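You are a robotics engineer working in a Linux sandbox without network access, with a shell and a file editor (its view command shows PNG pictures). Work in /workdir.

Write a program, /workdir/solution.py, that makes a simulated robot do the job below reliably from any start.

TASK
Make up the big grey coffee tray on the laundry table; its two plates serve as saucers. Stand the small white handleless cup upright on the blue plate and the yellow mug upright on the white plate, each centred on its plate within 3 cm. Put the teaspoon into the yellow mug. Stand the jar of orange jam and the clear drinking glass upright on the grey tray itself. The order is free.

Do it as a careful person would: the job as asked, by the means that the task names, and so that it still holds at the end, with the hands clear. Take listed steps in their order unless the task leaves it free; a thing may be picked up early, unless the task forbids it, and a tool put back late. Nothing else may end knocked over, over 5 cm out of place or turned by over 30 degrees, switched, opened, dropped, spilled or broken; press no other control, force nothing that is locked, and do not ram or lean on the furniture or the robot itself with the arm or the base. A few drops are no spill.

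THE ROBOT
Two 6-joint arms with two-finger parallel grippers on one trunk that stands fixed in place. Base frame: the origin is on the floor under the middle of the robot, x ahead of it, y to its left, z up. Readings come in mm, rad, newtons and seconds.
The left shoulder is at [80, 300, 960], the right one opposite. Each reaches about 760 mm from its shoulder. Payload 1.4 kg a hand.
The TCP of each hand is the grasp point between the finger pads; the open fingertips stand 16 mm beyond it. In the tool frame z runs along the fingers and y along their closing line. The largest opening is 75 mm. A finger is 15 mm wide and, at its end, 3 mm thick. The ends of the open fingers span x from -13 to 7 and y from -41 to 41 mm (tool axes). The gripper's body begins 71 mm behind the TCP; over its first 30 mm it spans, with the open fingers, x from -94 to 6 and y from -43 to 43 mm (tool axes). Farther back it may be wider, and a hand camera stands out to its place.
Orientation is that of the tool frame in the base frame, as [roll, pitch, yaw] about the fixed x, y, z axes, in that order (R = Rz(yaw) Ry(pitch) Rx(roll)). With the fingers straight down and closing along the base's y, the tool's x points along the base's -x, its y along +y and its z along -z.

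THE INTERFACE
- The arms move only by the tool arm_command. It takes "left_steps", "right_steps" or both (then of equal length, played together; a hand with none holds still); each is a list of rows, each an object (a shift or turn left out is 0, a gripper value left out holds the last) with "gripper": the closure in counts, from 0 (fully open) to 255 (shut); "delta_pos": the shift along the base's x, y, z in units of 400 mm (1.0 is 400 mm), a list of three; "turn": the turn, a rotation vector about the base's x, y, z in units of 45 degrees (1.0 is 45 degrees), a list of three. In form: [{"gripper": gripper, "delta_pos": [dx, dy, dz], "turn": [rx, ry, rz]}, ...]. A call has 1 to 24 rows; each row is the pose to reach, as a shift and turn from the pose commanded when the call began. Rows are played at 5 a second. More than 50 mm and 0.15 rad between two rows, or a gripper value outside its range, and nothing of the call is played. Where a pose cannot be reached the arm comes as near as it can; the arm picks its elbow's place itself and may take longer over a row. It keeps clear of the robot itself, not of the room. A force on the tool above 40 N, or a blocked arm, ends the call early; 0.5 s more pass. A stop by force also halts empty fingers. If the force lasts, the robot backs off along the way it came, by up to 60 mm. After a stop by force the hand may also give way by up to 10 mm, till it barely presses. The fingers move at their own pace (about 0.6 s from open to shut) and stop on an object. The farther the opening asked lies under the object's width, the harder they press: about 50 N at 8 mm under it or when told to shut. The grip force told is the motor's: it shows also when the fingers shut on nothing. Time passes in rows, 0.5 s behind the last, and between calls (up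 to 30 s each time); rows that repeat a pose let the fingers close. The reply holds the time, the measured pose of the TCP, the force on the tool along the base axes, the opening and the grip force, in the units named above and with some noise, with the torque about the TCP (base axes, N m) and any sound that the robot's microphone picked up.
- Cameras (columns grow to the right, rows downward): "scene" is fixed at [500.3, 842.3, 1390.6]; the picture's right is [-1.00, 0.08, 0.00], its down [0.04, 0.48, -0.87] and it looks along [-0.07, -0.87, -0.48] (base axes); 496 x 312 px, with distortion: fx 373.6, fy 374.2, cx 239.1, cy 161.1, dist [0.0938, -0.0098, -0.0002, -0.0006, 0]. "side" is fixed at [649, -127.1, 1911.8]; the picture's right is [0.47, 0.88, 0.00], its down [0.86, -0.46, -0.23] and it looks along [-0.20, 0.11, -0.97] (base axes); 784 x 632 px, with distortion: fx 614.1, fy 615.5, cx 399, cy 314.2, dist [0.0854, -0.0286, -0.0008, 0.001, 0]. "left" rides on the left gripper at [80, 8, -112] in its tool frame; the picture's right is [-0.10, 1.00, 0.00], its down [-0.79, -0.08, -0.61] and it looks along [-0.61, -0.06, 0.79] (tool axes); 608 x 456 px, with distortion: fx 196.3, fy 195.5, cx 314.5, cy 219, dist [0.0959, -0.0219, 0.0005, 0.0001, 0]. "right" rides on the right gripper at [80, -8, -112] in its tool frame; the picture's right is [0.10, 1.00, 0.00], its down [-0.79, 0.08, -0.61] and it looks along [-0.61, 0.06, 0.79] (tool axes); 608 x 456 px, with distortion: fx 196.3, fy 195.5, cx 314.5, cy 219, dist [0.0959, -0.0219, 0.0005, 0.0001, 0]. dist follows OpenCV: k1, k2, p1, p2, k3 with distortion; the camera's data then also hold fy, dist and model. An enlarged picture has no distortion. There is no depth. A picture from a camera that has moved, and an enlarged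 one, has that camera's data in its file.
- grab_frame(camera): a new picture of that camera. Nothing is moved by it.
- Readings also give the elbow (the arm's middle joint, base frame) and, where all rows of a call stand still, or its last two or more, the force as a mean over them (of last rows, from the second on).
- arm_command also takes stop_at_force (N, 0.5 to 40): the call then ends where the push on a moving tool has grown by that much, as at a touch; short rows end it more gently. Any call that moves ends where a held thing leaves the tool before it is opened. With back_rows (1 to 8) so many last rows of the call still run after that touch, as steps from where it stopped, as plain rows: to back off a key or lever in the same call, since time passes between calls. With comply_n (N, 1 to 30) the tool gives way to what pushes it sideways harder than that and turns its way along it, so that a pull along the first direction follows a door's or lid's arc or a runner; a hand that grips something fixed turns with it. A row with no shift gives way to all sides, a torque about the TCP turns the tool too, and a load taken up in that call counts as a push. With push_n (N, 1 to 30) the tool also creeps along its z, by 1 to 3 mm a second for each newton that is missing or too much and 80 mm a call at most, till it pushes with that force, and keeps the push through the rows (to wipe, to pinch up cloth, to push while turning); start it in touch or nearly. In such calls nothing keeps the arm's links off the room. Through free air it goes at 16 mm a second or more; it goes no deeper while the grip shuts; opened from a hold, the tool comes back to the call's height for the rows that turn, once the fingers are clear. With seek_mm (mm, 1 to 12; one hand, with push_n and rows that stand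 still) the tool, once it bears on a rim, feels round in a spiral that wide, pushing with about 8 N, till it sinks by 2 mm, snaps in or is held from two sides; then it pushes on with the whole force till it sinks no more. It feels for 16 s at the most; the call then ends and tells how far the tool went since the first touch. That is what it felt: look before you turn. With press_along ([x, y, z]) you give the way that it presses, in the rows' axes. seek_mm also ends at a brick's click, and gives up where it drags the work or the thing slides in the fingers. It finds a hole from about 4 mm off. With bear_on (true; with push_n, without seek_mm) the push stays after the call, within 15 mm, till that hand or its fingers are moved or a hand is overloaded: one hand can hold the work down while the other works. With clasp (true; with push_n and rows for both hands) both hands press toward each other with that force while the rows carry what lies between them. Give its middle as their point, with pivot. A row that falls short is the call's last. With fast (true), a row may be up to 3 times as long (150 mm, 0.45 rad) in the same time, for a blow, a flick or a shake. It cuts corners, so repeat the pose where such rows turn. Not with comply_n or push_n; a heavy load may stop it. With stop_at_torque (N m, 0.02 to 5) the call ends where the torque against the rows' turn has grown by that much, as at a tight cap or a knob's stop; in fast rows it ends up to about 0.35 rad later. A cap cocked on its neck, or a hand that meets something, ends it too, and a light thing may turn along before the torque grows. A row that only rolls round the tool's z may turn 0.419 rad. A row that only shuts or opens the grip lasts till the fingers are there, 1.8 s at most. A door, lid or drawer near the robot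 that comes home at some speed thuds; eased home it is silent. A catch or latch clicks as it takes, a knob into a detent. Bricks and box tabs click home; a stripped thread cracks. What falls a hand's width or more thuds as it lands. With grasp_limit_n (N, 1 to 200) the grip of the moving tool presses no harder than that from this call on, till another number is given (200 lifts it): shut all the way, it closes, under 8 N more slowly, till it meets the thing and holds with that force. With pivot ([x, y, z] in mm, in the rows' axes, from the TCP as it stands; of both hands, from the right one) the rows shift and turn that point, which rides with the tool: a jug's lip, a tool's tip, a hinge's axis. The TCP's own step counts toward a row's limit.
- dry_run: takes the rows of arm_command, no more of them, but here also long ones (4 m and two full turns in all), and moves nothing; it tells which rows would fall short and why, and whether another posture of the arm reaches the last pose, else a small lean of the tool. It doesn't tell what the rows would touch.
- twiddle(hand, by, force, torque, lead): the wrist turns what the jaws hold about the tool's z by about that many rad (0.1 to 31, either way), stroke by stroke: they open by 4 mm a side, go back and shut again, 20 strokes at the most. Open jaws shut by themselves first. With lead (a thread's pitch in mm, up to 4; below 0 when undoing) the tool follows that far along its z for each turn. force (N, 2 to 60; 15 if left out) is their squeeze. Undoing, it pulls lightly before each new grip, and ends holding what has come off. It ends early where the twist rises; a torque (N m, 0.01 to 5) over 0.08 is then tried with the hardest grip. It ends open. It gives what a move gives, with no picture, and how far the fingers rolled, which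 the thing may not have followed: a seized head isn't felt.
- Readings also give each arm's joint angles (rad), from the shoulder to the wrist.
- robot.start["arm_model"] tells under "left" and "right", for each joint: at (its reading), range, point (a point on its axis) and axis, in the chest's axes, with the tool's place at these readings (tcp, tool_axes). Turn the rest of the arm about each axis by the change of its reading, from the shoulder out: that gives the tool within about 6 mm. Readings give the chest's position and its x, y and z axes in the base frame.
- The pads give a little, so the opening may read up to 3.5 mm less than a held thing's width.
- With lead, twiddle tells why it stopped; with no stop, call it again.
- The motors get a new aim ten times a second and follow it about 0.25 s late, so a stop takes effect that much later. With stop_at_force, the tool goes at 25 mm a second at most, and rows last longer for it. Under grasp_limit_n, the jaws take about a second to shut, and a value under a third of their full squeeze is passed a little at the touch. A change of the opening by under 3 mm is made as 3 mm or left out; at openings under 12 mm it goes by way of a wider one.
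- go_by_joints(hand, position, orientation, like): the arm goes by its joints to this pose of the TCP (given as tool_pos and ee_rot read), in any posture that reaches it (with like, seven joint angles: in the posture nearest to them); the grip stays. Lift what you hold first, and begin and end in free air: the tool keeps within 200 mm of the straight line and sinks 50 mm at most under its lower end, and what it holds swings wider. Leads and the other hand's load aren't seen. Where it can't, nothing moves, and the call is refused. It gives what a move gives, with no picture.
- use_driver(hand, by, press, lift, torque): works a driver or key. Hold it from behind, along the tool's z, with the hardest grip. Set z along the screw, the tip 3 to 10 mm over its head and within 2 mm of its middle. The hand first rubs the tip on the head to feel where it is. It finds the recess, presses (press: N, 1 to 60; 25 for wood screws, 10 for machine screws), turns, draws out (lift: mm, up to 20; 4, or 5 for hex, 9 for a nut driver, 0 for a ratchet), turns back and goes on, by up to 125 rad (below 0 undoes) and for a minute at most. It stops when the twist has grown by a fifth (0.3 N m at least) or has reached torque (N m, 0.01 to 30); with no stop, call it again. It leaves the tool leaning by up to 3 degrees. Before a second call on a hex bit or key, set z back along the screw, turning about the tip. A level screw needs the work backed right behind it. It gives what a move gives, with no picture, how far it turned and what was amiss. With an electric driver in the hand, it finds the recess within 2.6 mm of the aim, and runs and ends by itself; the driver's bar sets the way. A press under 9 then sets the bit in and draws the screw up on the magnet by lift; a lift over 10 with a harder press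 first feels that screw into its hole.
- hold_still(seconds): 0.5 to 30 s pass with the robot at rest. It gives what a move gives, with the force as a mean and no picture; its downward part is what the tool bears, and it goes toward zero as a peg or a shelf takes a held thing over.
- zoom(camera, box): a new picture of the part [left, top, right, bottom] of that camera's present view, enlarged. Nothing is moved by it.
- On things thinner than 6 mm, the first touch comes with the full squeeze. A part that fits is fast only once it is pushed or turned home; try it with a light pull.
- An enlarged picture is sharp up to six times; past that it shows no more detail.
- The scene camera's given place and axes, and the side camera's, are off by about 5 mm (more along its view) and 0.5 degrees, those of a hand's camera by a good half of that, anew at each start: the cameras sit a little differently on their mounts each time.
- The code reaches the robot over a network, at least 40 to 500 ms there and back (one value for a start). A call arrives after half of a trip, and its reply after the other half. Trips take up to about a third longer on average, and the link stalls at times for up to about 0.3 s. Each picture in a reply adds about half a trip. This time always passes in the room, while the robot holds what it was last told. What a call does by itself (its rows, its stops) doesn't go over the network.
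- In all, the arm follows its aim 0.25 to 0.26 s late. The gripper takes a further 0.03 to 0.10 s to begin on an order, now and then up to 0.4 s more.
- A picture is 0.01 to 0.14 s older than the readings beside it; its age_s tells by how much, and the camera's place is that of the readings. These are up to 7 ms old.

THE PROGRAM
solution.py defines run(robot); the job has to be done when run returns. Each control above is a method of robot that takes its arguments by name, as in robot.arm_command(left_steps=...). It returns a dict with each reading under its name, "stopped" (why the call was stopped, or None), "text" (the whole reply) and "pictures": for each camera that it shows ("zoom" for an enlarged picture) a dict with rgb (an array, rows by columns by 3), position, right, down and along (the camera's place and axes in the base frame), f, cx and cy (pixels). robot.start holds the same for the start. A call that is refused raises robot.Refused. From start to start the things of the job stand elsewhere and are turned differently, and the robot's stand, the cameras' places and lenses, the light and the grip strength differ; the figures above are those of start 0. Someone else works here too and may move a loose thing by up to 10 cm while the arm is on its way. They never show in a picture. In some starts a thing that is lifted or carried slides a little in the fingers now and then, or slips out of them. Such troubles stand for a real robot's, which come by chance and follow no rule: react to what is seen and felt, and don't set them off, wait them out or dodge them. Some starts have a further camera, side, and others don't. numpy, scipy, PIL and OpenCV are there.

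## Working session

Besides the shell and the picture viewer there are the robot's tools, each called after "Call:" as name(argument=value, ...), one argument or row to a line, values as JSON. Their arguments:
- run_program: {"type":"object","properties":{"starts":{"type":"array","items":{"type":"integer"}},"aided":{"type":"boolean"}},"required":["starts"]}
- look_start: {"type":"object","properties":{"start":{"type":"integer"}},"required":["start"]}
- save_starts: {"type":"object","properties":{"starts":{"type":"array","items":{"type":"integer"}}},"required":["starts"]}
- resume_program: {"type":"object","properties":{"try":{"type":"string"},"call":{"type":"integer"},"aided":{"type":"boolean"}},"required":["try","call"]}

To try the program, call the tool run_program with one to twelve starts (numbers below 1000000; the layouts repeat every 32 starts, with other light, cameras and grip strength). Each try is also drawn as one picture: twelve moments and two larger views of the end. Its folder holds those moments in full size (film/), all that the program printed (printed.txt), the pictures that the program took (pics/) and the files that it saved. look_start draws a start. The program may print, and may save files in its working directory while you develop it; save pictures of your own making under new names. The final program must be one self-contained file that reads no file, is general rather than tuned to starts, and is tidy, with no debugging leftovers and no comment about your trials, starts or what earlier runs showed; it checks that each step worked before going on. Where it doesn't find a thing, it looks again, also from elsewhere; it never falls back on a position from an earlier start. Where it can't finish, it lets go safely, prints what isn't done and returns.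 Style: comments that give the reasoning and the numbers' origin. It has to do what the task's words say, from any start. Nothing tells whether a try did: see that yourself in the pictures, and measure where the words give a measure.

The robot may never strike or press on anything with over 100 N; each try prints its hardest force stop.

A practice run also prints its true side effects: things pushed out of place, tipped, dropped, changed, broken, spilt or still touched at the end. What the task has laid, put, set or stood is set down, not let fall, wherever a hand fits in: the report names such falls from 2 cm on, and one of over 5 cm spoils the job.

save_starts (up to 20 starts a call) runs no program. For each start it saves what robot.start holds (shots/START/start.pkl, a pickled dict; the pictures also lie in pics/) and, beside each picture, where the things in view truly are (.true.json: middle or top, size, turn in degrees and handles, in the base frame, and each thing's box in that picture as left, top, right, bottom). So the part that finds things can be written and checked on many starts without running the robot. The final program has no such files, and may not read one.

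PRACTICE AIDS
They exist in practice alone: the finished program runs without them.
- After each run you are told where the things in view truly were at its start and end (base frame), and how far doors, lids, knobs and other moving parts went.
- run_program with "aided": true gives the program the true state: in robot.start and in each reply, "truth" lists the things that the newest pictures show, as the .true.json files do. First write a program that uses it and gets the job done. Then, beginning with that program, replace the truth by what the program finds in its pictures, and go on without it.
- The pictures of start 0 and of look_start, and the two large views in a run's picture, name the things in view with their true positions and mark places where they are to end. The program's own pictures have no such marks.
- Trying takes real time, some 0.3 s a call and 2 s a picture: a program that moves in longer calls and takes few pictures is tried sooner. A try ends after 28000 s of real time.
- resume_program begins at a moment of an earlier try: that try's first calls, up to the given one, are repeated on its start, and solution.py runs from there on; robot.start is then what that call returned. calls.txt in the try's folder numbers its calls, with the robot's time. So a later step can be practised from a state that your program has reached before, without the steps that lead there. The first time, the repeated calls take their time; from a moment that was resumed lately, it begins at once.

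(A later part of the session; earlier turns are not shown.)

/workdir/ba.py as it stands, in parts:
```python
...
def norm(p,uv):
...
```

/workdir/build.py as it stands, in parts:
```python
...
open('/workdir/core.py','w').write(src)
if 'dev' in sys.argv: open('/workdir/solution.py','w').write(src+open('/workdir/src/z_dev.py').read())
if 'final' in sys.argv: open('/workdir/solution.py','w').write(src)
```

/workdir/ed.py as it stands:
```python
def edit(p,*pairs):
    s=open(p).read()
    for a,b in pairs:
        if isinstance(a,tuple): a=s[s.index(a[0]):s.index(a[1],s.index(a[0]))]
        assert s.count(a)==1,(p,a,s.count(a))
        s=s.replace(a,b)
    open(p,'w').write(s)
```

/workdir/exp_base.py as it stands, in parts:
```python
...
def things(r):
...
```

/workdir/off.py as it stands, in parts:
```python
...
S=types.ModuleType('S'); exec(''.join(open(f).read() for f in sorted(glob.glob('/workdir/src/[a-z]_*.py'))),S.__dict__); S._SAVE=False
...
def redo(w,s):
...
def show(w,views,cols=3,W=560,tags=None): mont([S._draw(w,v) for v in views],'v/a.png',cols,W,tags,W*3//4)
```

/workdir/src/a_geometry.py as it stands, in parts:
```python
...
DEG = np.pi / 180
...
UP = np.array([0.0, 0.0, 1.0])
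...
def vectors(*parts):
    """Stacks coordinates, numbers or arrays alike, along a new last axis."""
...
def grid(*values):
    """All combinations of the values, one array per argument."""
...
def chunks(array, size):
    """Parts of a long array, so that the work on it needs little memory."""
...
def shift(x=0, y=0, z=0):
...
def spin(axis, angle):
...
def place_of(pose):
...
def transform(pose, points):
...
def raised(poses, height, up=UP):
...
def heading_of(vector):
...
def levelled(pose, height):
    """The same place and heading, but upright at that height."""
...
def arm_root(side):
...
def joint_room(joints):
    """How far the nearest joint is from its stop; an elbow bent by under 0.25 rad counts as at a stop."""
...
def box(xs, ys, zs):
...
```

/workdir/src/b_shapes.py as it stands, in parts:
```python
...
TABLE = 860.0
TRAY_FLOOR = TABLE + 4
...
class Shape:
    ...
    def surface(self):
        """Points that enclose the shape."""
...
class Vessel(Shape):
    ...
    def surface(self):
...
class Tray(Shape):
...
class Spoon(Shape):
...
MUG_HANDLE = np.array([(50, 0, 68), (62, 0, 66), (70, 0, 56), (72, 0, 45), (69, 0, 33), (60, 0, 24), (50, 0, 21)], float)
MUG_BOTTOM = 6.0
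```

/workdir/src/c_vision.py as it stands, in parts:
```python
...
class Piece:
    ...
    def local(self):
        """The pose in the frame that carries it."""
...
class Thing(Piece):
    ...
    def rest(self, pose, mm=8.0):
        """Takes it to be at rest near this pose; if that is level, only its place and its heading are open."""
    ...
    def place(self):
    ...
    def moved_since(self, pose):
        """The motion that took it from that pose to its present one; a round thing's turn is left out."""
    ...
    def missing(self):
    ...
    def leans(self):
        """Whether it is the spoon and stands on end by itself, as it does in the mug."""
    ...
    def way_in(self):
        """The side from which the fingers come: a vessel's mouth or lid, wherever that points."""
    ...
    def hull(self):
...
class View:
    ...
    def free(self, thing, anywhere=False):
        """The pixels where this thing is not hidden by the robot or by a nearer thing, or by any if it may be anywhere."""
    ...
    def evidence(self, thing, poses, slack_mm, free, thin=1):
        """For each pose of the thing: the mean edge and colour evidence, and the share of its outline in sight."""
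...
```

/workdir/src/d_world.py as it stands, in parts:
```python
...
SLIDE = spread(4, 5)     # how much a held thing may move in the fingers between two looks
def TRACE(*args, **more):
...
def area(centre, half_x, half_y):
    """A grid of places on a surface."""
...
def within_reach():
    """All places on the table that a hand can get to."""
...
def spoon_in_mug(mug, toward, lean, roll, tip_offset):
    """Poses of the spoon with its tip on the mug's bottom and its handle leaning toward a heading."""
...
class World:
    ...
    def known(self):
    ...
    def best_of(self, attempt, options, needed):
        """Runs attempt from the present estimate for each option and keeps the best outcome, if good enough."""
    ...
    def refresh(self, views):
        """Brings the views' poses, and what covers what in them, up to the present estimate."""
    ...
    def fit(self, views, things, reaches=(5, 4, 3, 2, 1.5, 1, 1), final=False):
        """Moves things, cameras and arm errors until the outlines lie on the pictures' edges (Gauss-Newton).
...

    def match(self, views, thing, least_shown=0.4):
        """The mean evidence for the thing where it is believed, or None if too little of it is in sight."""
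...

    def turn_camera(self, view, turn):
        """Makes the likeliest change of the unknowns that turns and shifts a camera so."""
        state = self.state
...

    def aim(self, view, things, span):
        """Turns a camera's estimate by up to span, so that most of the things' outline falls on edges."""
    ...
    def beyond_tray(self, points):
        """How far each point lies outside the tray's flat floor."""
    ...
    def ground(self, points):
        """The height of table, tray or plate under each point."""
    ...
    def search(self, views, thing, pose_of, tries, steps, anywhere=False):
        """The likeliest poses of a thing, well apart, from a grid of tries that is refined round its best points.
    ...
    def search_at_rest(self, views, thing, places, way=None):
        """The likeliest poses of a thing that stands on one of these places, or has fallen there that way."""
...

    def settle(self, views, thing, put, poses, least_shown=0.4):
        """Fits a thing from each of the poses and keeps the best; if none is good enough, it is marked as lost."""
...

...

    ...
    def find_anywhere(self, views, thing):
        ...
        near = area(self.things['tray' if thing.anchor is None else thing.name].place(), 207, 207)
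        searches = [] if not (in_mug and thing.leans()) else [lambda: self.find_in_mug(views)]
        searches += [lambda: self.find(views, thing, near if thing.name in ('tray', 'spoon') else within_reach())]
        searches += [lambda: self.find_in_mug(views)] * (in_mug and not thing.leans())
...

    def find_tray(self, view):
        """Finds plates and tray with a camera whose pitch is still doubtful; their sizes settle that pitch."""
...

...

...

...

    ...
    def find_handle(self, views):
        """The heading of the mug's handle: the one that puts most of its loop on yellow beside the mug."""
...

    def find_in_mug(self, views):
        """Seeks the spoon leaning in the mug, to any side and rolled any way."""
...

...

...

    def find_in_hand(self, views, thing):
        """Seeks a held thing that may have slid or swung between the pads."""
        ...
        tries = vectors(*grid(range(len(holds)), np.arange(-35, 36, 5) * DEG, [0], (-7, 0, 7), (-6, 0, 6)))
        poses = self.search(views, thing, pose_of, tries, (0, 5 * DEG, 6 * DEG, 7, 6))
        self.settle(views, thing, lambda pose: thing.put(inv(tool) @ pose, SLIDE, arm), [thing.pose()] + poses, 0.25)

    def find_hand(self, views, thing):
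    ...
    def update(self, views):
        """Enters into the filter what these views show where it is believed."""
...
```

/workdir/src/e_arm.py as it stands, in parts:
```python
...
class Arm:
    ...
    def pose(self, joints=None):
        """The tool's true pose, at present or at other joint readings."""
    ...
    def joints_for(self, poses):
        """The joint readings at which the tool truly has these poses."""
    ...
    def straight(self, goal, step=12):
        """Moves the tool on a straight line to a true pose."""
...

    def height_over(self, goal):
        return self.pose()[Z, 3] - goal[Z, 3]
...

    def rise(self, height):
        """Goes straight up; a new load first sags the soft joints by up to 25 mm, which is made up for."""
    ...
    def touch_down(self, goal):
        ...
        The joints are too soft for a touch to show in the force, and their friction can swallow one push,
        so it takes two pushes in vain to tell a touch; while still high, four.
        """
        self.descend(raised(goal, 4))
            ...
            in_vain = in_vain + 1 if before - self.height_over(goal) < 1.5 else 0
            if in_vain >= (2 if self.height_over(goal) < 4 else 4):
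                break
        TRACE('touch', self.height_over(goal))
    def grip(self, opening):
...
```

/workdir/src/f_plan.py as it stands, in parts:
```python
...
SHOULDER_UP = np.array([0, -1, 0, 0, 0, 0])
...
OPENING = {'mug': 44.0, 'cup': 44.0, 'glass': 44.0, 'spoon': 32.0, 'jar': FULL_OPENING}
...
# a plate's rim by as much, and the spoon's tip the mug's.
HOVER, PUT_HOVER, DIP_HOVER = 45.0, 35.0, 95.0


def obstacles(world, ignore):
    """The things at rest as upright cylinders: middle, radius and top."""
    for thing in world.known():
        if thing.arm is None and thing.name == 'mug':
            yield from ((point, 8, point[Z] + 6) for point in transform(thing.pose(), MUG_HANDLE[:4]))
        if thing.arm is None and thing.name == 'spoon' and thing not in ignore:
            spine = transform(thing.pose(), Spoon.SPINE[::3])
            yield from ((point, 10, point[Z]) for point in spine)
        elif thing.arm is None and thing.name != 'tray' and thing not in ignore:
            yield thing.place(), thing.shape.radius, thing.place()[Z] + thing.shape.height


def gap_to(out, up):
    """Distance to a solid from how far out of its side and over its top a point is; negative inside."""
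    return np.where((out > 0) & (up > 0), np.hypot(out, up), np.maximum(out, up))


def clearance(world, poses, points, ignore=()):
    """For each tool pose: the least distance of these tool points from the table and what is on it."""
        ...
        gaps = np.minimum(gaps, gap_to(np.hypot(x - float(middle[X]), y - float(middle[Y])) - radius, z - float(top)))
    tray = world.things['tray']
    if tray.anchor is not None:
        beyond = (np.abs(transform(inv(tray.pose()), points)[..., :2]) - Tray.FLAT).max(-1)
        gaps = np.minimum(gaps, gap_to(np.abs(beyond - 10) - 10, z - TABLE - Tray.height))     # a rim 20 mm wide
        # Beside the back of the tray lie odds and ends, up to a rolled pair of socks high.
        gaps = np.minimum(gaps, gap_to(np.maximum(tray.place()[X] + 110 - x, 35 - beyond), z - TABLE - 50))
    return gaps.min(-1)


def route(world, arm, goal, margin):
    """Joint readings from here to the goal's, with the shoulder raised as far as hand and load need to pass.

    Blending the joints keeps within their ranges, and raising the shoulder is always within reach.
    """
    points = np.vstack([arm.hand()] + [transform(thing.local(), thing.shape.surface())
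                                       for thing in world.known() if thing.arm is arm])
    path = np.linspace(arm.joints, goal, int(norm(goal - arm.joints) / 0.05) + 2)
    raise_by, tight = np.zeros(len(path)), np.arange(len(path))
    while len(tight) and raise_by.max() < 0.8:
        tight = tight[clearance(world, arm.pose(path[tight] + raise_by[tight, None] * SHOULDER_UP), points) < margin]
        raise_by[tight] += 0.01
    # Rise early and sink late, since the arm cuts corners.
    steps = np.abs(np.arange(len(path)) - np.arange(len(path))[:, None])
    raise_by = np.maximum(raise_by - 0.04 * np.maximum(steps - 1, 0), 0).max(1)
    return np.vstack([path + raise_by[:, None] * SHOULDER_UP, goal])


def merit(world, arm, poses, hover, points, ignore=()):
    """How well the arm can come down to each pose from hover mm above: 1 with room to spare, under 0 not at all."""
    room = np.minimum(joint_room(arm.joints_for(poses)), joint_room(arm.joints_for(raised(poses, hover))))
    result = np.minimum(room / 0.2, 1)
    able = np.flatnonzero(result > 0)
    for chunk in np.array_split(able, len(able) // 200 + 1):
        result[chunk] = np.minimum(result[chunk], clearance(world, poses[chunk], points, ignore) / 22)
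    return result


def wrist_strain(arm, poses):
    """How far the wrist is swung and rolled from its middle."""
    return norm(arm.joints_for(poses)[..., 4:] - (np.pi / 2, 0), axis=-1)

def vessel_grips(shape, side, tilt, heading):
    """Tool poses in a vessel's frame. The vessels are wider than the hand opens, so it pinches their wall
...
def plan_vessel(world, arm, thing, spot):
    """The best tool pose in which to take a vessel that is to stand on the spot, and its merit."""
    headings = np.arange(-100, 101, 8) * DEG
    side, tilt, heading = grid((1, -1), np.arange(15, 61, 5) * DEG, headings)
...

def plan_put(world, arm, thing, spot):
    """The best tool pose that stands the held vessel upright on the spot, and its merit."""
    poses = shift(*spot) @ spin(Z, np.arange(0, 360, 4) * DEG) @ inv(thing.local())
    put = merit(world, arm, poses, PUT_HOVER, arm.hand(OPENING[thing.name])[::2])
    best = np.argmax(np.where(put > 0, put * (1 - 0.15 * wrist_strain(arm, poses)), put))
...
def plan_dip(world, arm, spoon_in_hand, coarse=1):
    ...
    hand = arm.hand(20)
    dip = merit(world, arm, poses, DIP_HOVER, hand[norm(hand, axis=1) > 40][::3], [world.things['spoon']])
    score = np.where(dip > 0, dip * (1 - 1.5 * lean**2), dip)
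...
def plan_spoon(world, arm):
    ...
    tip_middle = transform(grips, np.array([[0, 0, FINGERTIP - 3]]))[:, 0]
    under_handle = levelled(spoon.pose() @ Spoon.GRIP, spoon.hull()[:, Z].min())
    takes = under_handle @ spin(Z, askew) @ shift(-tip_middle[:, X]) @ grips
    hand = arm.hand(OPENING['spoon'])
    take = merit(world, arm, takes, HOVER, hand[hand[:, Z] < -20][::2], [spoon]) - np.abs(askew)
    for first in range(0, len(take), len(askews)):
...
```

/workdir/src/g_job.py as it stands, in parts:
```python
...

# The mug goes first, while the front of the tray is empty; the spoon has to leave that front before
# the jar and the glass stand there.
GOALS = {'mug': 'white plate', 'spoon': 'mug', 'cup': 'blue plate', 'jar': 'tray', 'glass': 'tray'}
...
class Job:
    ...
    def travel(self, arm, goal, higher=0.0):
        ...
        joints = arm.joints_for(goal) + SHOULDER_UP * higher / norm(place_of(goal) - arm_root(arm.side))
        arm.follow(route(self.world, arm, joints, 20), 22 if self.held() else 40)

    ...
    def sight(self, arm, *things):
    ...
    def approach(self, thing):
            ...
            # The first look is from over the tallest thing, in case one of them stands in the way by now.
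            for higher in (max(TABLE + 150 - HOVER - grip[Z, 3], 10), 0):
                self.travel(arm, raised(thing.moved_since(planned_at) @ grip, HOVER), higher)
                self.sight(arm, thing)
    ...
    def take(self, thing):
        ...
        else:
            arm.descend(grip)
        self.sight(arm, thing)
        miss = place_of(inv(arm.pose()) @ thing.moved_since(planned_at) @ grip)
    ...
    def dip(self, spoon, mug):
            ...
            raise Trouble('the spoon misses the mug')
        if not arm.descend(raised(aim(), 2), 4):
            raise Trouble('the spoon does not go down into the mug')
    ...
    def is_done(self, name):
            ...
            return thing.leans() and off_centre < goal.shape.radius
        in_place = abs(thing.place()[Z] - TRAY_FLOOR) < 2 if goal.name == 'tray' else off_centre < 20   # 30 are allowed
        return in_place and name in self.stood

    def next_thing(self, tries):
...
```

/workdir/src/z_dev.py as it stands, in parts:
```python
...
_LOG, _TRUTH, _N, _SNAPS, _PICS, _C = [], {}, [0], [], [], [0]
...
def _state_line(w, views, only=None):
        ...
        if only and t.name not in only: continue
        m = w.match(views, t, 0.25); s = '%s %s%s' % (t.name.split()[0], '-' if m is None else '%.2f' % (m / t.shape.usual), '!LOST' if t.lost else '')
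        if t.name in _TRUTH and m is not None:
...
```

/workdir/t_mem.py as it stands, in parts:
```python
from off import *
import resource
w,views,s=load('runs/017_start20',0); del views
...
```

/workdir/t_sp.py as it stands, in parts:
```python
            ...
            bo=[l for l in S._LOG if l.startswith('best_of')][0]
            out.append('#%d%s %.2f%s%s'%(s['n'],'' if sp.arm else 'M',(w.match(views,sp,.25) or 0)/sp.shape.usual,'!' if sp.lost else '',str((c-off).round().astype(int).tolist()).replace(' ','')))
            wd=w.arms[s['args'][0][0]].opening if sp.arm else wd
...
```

```bash
cd /workdir && python3 - <<'E'
from ed import edit
edit('src/d_world.py',
(("    def match(self, views","    def turn_camera"),'''    def match(self, views, thing):
        """The mean evidence for the thing where it is believed, or None if too little of it is in sight."""
        score, shown = np.array([view.evidence(thing, thing.pose()[None], 1.0, view.free(thing))
                                 for view in views])[..., 0].T
        least = 0.25 if thing.arm or thing.leans() else 0.4       # fingers or mug always hide a part
        return score.sum() / shown.sum() if shown.max() > least else None

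'''),
(("    def settle(self, views","    def find_tray("),'''    def search_in_mug(self, views):
        """The likeliest poses of the spoon leaning in the mug, to any side and rolled any way."""
        def pose_of(toward, lean, roll):
            # At rest the handle lies on the rim, so the lean tells where the tip stands.
            return spoon_in_mug(mug, toward, lean, roll, 29 - (mug.shape.height - MUG_BOTTOM) * np.tan(lean))

        mug = self.things['mug']
        tries = box(np.arange(0, 360, 9), (20, 26, 32, 38), np.arange(0, 360, 45)) * DEG
        return self.search(views, self.things['spoon'], pose_of, tries, np.array([9, 6, 45]) * DEG)

    def settle(self, views, thing, poses):
        """Fits a thing from each of the poses and keeps the best; if none is good enough, it is marked as lost."""
        def attempt(pose):
            if thing.arm:
                thing.put(to_tool @ pose, SLIDE, thing.arm)
            else:
                thing.rest(pose, 15)
            self.fit(views, [thing], (4, 3, 2, 1.5, 1))
            return self.match(views, thing)

        to_tool = thing.arm and inv(thing.arm.pose())
        thing.lost = True
        self.update(views)       # the other things hold the cameras in place meanwhile
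        for view in views:
            view.counted.discard(thing)
        thing.lost = not self.best_of(attempt, poses, self.SEEN * thing.shape.usual)
        self.refresh(views)

    def find(self, views, thing, places, fallen=False):
        """Seeks a thing at rest, where it was and on these places, and tells whether it is found."""
        poses = [] if thing.missing() else [thing.pose()]
        for way in [None, *thing.shape.falls] if fallen else [None]:
            poses += self.search_at_rest(views, thing, places, way)
        if thing.name == 'spoon' and (fallen or thing.leans()) and not self.things['mug'].missing():
            poses += self.search_in_mug(views)
        self.settle(views, thing, poses)
        if thing.name == 'mug' and not thing.lost:
            self.find_handle(views)
        return not thing.lost

    def find_anywhere(self, views, thing):
        """Seeks a thing in the likeliest places first, and then all over the table, fallen too."""
        if thing.anchor is not None:
            places = area(thing.place(), 207, 207)
        else:
            places = area(self.things['tray'].place(), *Tray.FLAT) if thing.name == 'spoon' else within_reach()
        if not self.find(views, thing, places, fallen=thing.lost):
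            self.find(views, thing, within_reach(), fallen=True)

'''),
(("    def find_in_mug(self","    def find_in_hand("),""),
('''        poses = self.search(views, thing, pose_of, tries, (0, 5 * DEG, 6 * DEG, 7, 6))
        self.settle(views, thing, lambda pose: thing.put(inv(tool) @ pose, SLIDE, arm), [thing.pose()] + poses, 0.25)
''','''        self.settle(views, thing, [thing.pose()] + self.search(views, thing, pose_of, tries, (0, 5 * DEG, 6 * DEG, 7, 6)))
'''),
("                self.find_in_mug(views)\n","                self.settle(views, thing, self.search_in_mug(views))\n"),
)
edit('src/z_dev.py',("w.match(views, t, 0.25)","w.match(views, t)"))
edit('t_sp.py',("w.match(views,sp,.25)","w.match(views,sp)"))

edit('src/e_arm.py',
(("    def height_over(self","    def rise("),'''    def height_over(self, goal, up=UP):
        return place_of(self.pose() - goal) @ up

    def descend(self, goal, up=UP, within=2.0):
        """Comes down to a true pose, or in from that side, in shrinking moves, and tells whether it got there.

        The joints' friction puts the tool some 10 mm off whenever it turns back, but hardly while it goes on.
        """
        for _ in range(7):
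            left = self.height_over(goal, up)
            if left < within:
                break
            self.straight(raised(goal, 0 if left < 9 else 4 if left < 22 else 14, up), 10)
        return self.height_over(goal, up) < within + 2

'''),
('''            if in_vain >= (2 if self.height_over(goal) < 4 else 4):
''','''            if in_vain >= (2 if self.height_over(goal) < 4 else 4) or self.height_over(goal) < -7:
'''),
('''        so it takes two pushes in vain to tell a touch; while still high, four.
''','''        so it takes two pushes in vain to tell a touch; while still high, four. Heights are known to 7 mm.
'''))

edit('src/f_plan.py',
(("def obstacles(world","def gap_to("),'''def obstacles(world, ignore):
    """The things at rest as upright cylinders: middle, radius and top."""
    for thing in world.known():
        if thing.arm or thing.name == 'tray':
            continue
        if thing.name == 'mug':
            yield from ((point, 10, point[Z] + 8) for point in transform(thing.pose(), MUG_HANDLE[::2]))
        if thing in ignore:
            continue
        if thing.name == 'spoon':
            yield from ((point, 10, point[Z]) for point in transform(thing.pose(), Spoon.SPINE[::3]))
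        else:       # one that lies takes a row of them
            axis = box([0], [0], np.linspace(0, thing.shape.height, int(1 + 3.5 * np.sin(thing.tilt()))))
            top = thing.hull()[:, Z].max()
            yield from ((point, thing.shape.radius, top) for point in transform(thing.pose(), axis))


'''),
(("    tray = world.things['tray']\n","def wrist_strain"),'''    tray = world.things['tray']
    if tray.anchor is not None:
        gaps = np.minimum(gaps, gap_to(np.abs(world.beyond_tray(points) - 10) - 10, z - TABLE - Tray.height))
        # The back of the table is crowded: socks and a box beside the work, appliances behind the tray.
        back, left = x - tray.place()[X], y - tray.place()[Y]
        gaps = np.minimum(gaps, gap_to(np.maximum(100 - back, np.minimum(left + 245, 505 - left)), z - TABLE - 50))
        gaps = np.minimum(gaps, gap_to(240 - back, z - TABLE - 200))
    return gaps.min(-1)


def shoulder_raise(world, arm, joints, points):
    """For each of the joint readings: how far the shoulder has to rise for these tool points to be clear."""
    raise_by, tight = np.zeros(len(joints)), np.arange(len(joints))
    while len(tight) and raise_by.max() < 0.8:
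        poses = arm.pose(joints[tight] + raise_by[tight, None] * SHOULDER_UP)
        tight = tight[np.concatenate([clearance(world, part, points) for part in chunks(poses, 100)]) < MARGIN]
        raise_by[tight] += 0.01
    return raise_by


def low_way(world, arm, path, points, load):
    """Bends a path inward or outward so that the load would not fall far, nor off the table, if it slipped."""
    lanes = np.arange(-160, 161, 20)
    poses = arm.pose(path)
    outward = spin(Z, heading_of(place_of(poses) - arm_root(arm.side)))[:, :3, X]
    joints = arm.joints_for(np.concatenate([raised(poses, lane, outward.T) for lane in lanes]))
    cells = vectors(*grid(lanes / 20, range(len(path))))
    usable = (joint_room(joints) > 0.05) | (cells[:, 0] == 0)
    joints, cells = joints[usable], cells[usable]
    spots = transform(arm.pose(joints + shoulder_raise(world, arm, joints, points)[:, None] * SHOULDER_UP), load)
    fall = spots[..., Z].min(1) - TABLE
    near_edge = np.maximum(world.things['tray'].place()[X] - 100 - spots[..., X].mean(1), 0)
    risk = 1 + (fall / 40)**2 + (near_edge / 30)**2
    costs = (cdist(cells, cells, 'chebyshev') == 1) * (cdist(joints, joints) + 1e-6) * (risk + risk[:, None])
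    first, last = np.flatnonzero(cells[:, 0] == 0)[[0, -1]]
    onward, way = dijkstra(costs, indices=last, return_predecessors=True)[1], [first]
    while way[-1] != last:
        way.append(onward[way[-1]])
    return joints[way]


def route(world, arm, goal):
    """Joint readings from here to the goal's, with the shoulder raised as far as hand and load need to pass.

    Blending the joints keeps within their ranges, and raising the shoulder is always within reach.
    """
    path, points = np.linspace(arm.joints, goal, int(norm(goal - arm.joints) / 0.05) + 2), arm.hand()
    for thing in world.known():
        if thing.arm is arm:
            load = transform(thing.local(), thing.shape.surface())
            points = np.vstack([points, load])
            path = low_way(world, arm, path, points[::2], load)
    # Rise early and sink late, since the arm cuts corners.
    steps = np.abs(np.arange(len(path)) - np.arange(len(path))[:, None])
    raise_by = np.maximum(shoulder_raise(world, arm, path, points) - 0.04 * np.maximum(steps - 1, 0), 0).max(1)
    return np.vstack([path + raise_by[:, None] * SHOULDER_UP, goal])


def merit(world, arm, poses, hovers, points, ignore=()):
    """How well the arm can come to each pose from its hover: 1 with room to spare, under 0 not at all."""
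    result = np.minimum(np.minimum(joint_room(arm.joints_for(poses)), joint_room(arm.joints_for(hovers))) / 0.2, 1)
    for able in chunks(np.flatnonzero(result > 0), 100):
        room = np.minimum(*(clearance(world, ends[able], points, ignore) for ends in (poses, hovers)))
        result[able] = np.minimum(result[able], room / MARGIN)
    return result


'''),
("HOVER, PUT_HOVER, DIP_HOVER = 45.0, 35.0, 95.0\n","HOVER, PUT_HOVER, DIP_HOVER = 45.0, 35.0, 95.0\nMARGIN = 20.0        # the joints' friction puts a moving tool up to 10 mm off its way\n"),
(("    headings = np.arange(-100","def plan_put"),'''    headings = np.arange(0, 360, 8) * DEG
    # Tilted backward, a finger's broad side would lie in a wall; the lid allows that, and a fallen jar may need it.
    side, tilt, heading = grid((1, -1), np.arange(-45 if thing.name == 'jar' else 0, 61, 5) * DEG, headings)
    grips, hand = vessel_grips(thing.shape, side, tilt, heading), arm.hand(OPENING[thing.name])[::2]
    takes, puts = thing.pose() @ grips, shift(*spot) @ grips
    take = merit(world, arm, takes, raised(takes, HOVER, thing.way_in()), hand, [thing])
    put = merit(world, arm, puts, raised(puts, PUT_HOVER), hand, [thing])
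    both = np.minimum(take, np.repeat(put.reshape(-1, len(headings)).max(1), len(headings)))   # any heading will do
    score = both * np.exp(-0.17 * wrist_strain(arm, takes) - 0.7 * np.abs(tilt - 25 * DEG))
    best = np.argmax(np.where(both > 0, score, both))
    TRACE('plan', arm.name, thing.name, side[best], round(tilt[best] / DEG), round(heading[best] / DEG), take[best], both[best])
    return takes[best], min(score[best], both[best])


'''),
("    put = merit(world, arm, poses, PUT_HOVER, arm.hand","    put = merit(world, arm, poses, raised(poses, PUT_HOVER), arm.hand"),
("    dip = merit(world, arm, poses, DIP_HOVER, hand[","    dip = merit(world, arm, poses, raised(poses, DIP_HOVER), hand["),
('''    under_handle = levelled(spoon.pose() @ Spoon.GRIP, spoon.hull()[:, Z].min())
''','''    handle = spoon.pose() @ Spoon.GRIP
    under_handle = levelled(handle, max(world.ground(place_of(handle)[None])[0], handle[Z, 3] - 5))
'''),
("    take = merit(world, arm, takes, HOVER, hand[hand","    take = merit(world, arm, takes, raised(takes, HOVER), hand[hand"),
)

edit('src/g_job.py',
("route(world, arm, joints, 20)" if False else "route(self.world, arm, joints, 20)","route(self.world, arm, joints)"),
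("raised(thing.moved_since(planned_at) @ grip, HOVER), higher)","raised(thing.moved_since(planned_at) @ grip, HOVER, thing.way_in()), higher)"),
("for higher in (max(TABLE + 150 - HOVER - grip[Z, 3], 10), 0):","for higher in (max(TABLE + 150 - raised(grip, HOVER, thing.way_in())[Z, 3], 10), 0):"),
("            arm.descend(grip)\n","            arm.descend(grip, thing.way_in())\n"),
("arm.descend(raised(aim(), 2), 4)","arm.descend(raised(aim(), 2), within=4)"),
('''        in_place = abs(thing.place()[Z] - TRAY_FLOOR) < 2 if goal.name == 'tray' else off_centre < 20   # 30 are allowed
        return in_place and name in self.stood
''','''        if name not in self.stood or thing.tilt() > 5 * DEG:
            return False
        if goal.name == 'tray':
            return self.world.ground(thing.place()[None])[0] == TRAY_FLOOR
        return off_centre < 20      # 30 mm are allowed
'''),
('''# The mug goes first, while the front of the tray is empty; the spoon has to leave that front before
# the jar and the glass stand there.''','''# The spoon follows the mug at once: it has to leave the tray's front before the jar and the glass stand
# there, and without the cup the hand has more room to dip it.'''))
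E
python3 build.py dev; python3 t_mem.py; cat > t12.py <<'E'
from off import *
for a in sys.argv[1:]:
    d,n=a.split(':'); w,views,s=load('runs/'+d,int(n)); S._LOG.clear()
    taken=[]; old=S.TRACE
    def T(tag,*a):
        if tag=='look': taken.extend(a[1])
        old(tag,*a)
    S.TRACE=T; t=time.process_time(); redo(w,s); S.TRACE=old
    print(a,'%.0fs'%(time.process_time()-t),'\n'.join(S._LOG))
    for th in w.known():
        if th.shape.falls and th.tilt()>.05: print('   ',th.name,'tilt %.0f'%(th.tilt()/DEG),'truth',s['truth'][th.name].get('tilt'),'axis',th.pose()[:3,2].round(2),'x',th.pose()[:3,0].round(2))
    show(w,taken[4:13],3,560)
E
python3 t12.py 016_start16:31 017_start37:5
```

```text
base 209
peak MB 298 23.829204106000002
look#0 None n=14: blue 1.03; white 1.13; tray 0.97; mug 1.06[8,-1,0]; jar 1.12[7,-1,2]; cup 0.85[4,-2,0]; glass 1.23[7,-2,0]; spoon 1.15[7,0,0]
016_start16:31 17s best_of ['0.06', '0.04', '0.02', '0.04', '0.04', '0.03', '0.30', '0.26', '0.20']
look#0 None n=14: blue 1.02; white 1.17; tray 1.02; mug 0.90[-4,1,0]; jar 1.05[-2,-2,-1]; cup 0.99[-2,0,0]; glass 1.15[-3,-1,0]; spoon 1.18[-3,0,-1]
    jar tilt 89 truth 90 axis [ 0.02 -1.    0.02] x [-0.   -0.02 -1.  ]
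    spoon tilt 64 truth 66 axis [-0.82 -0.37  0.44] x [-0.4  -0.19 -0.9 ]
017_start37:5 17s best_of ['0.17', '0.16', '0.16', '0.22', '0.21', '0.22', '0.43', '0.37', '0.35']
look#1 None n=14: blue 0.97; white 1.21; tray 0.97; mug 1.16[3,1,-4]; jar 0.91[0,0,2]; cup 0.85[3,0,0]; glass 1.14[0,0,0]; spoon 0.98[2,1,0]
    mug tilt 99 truth 101 axis [ 0.95 -0.28 -0.15] x [ 0.15  0.8  -0.57]
```

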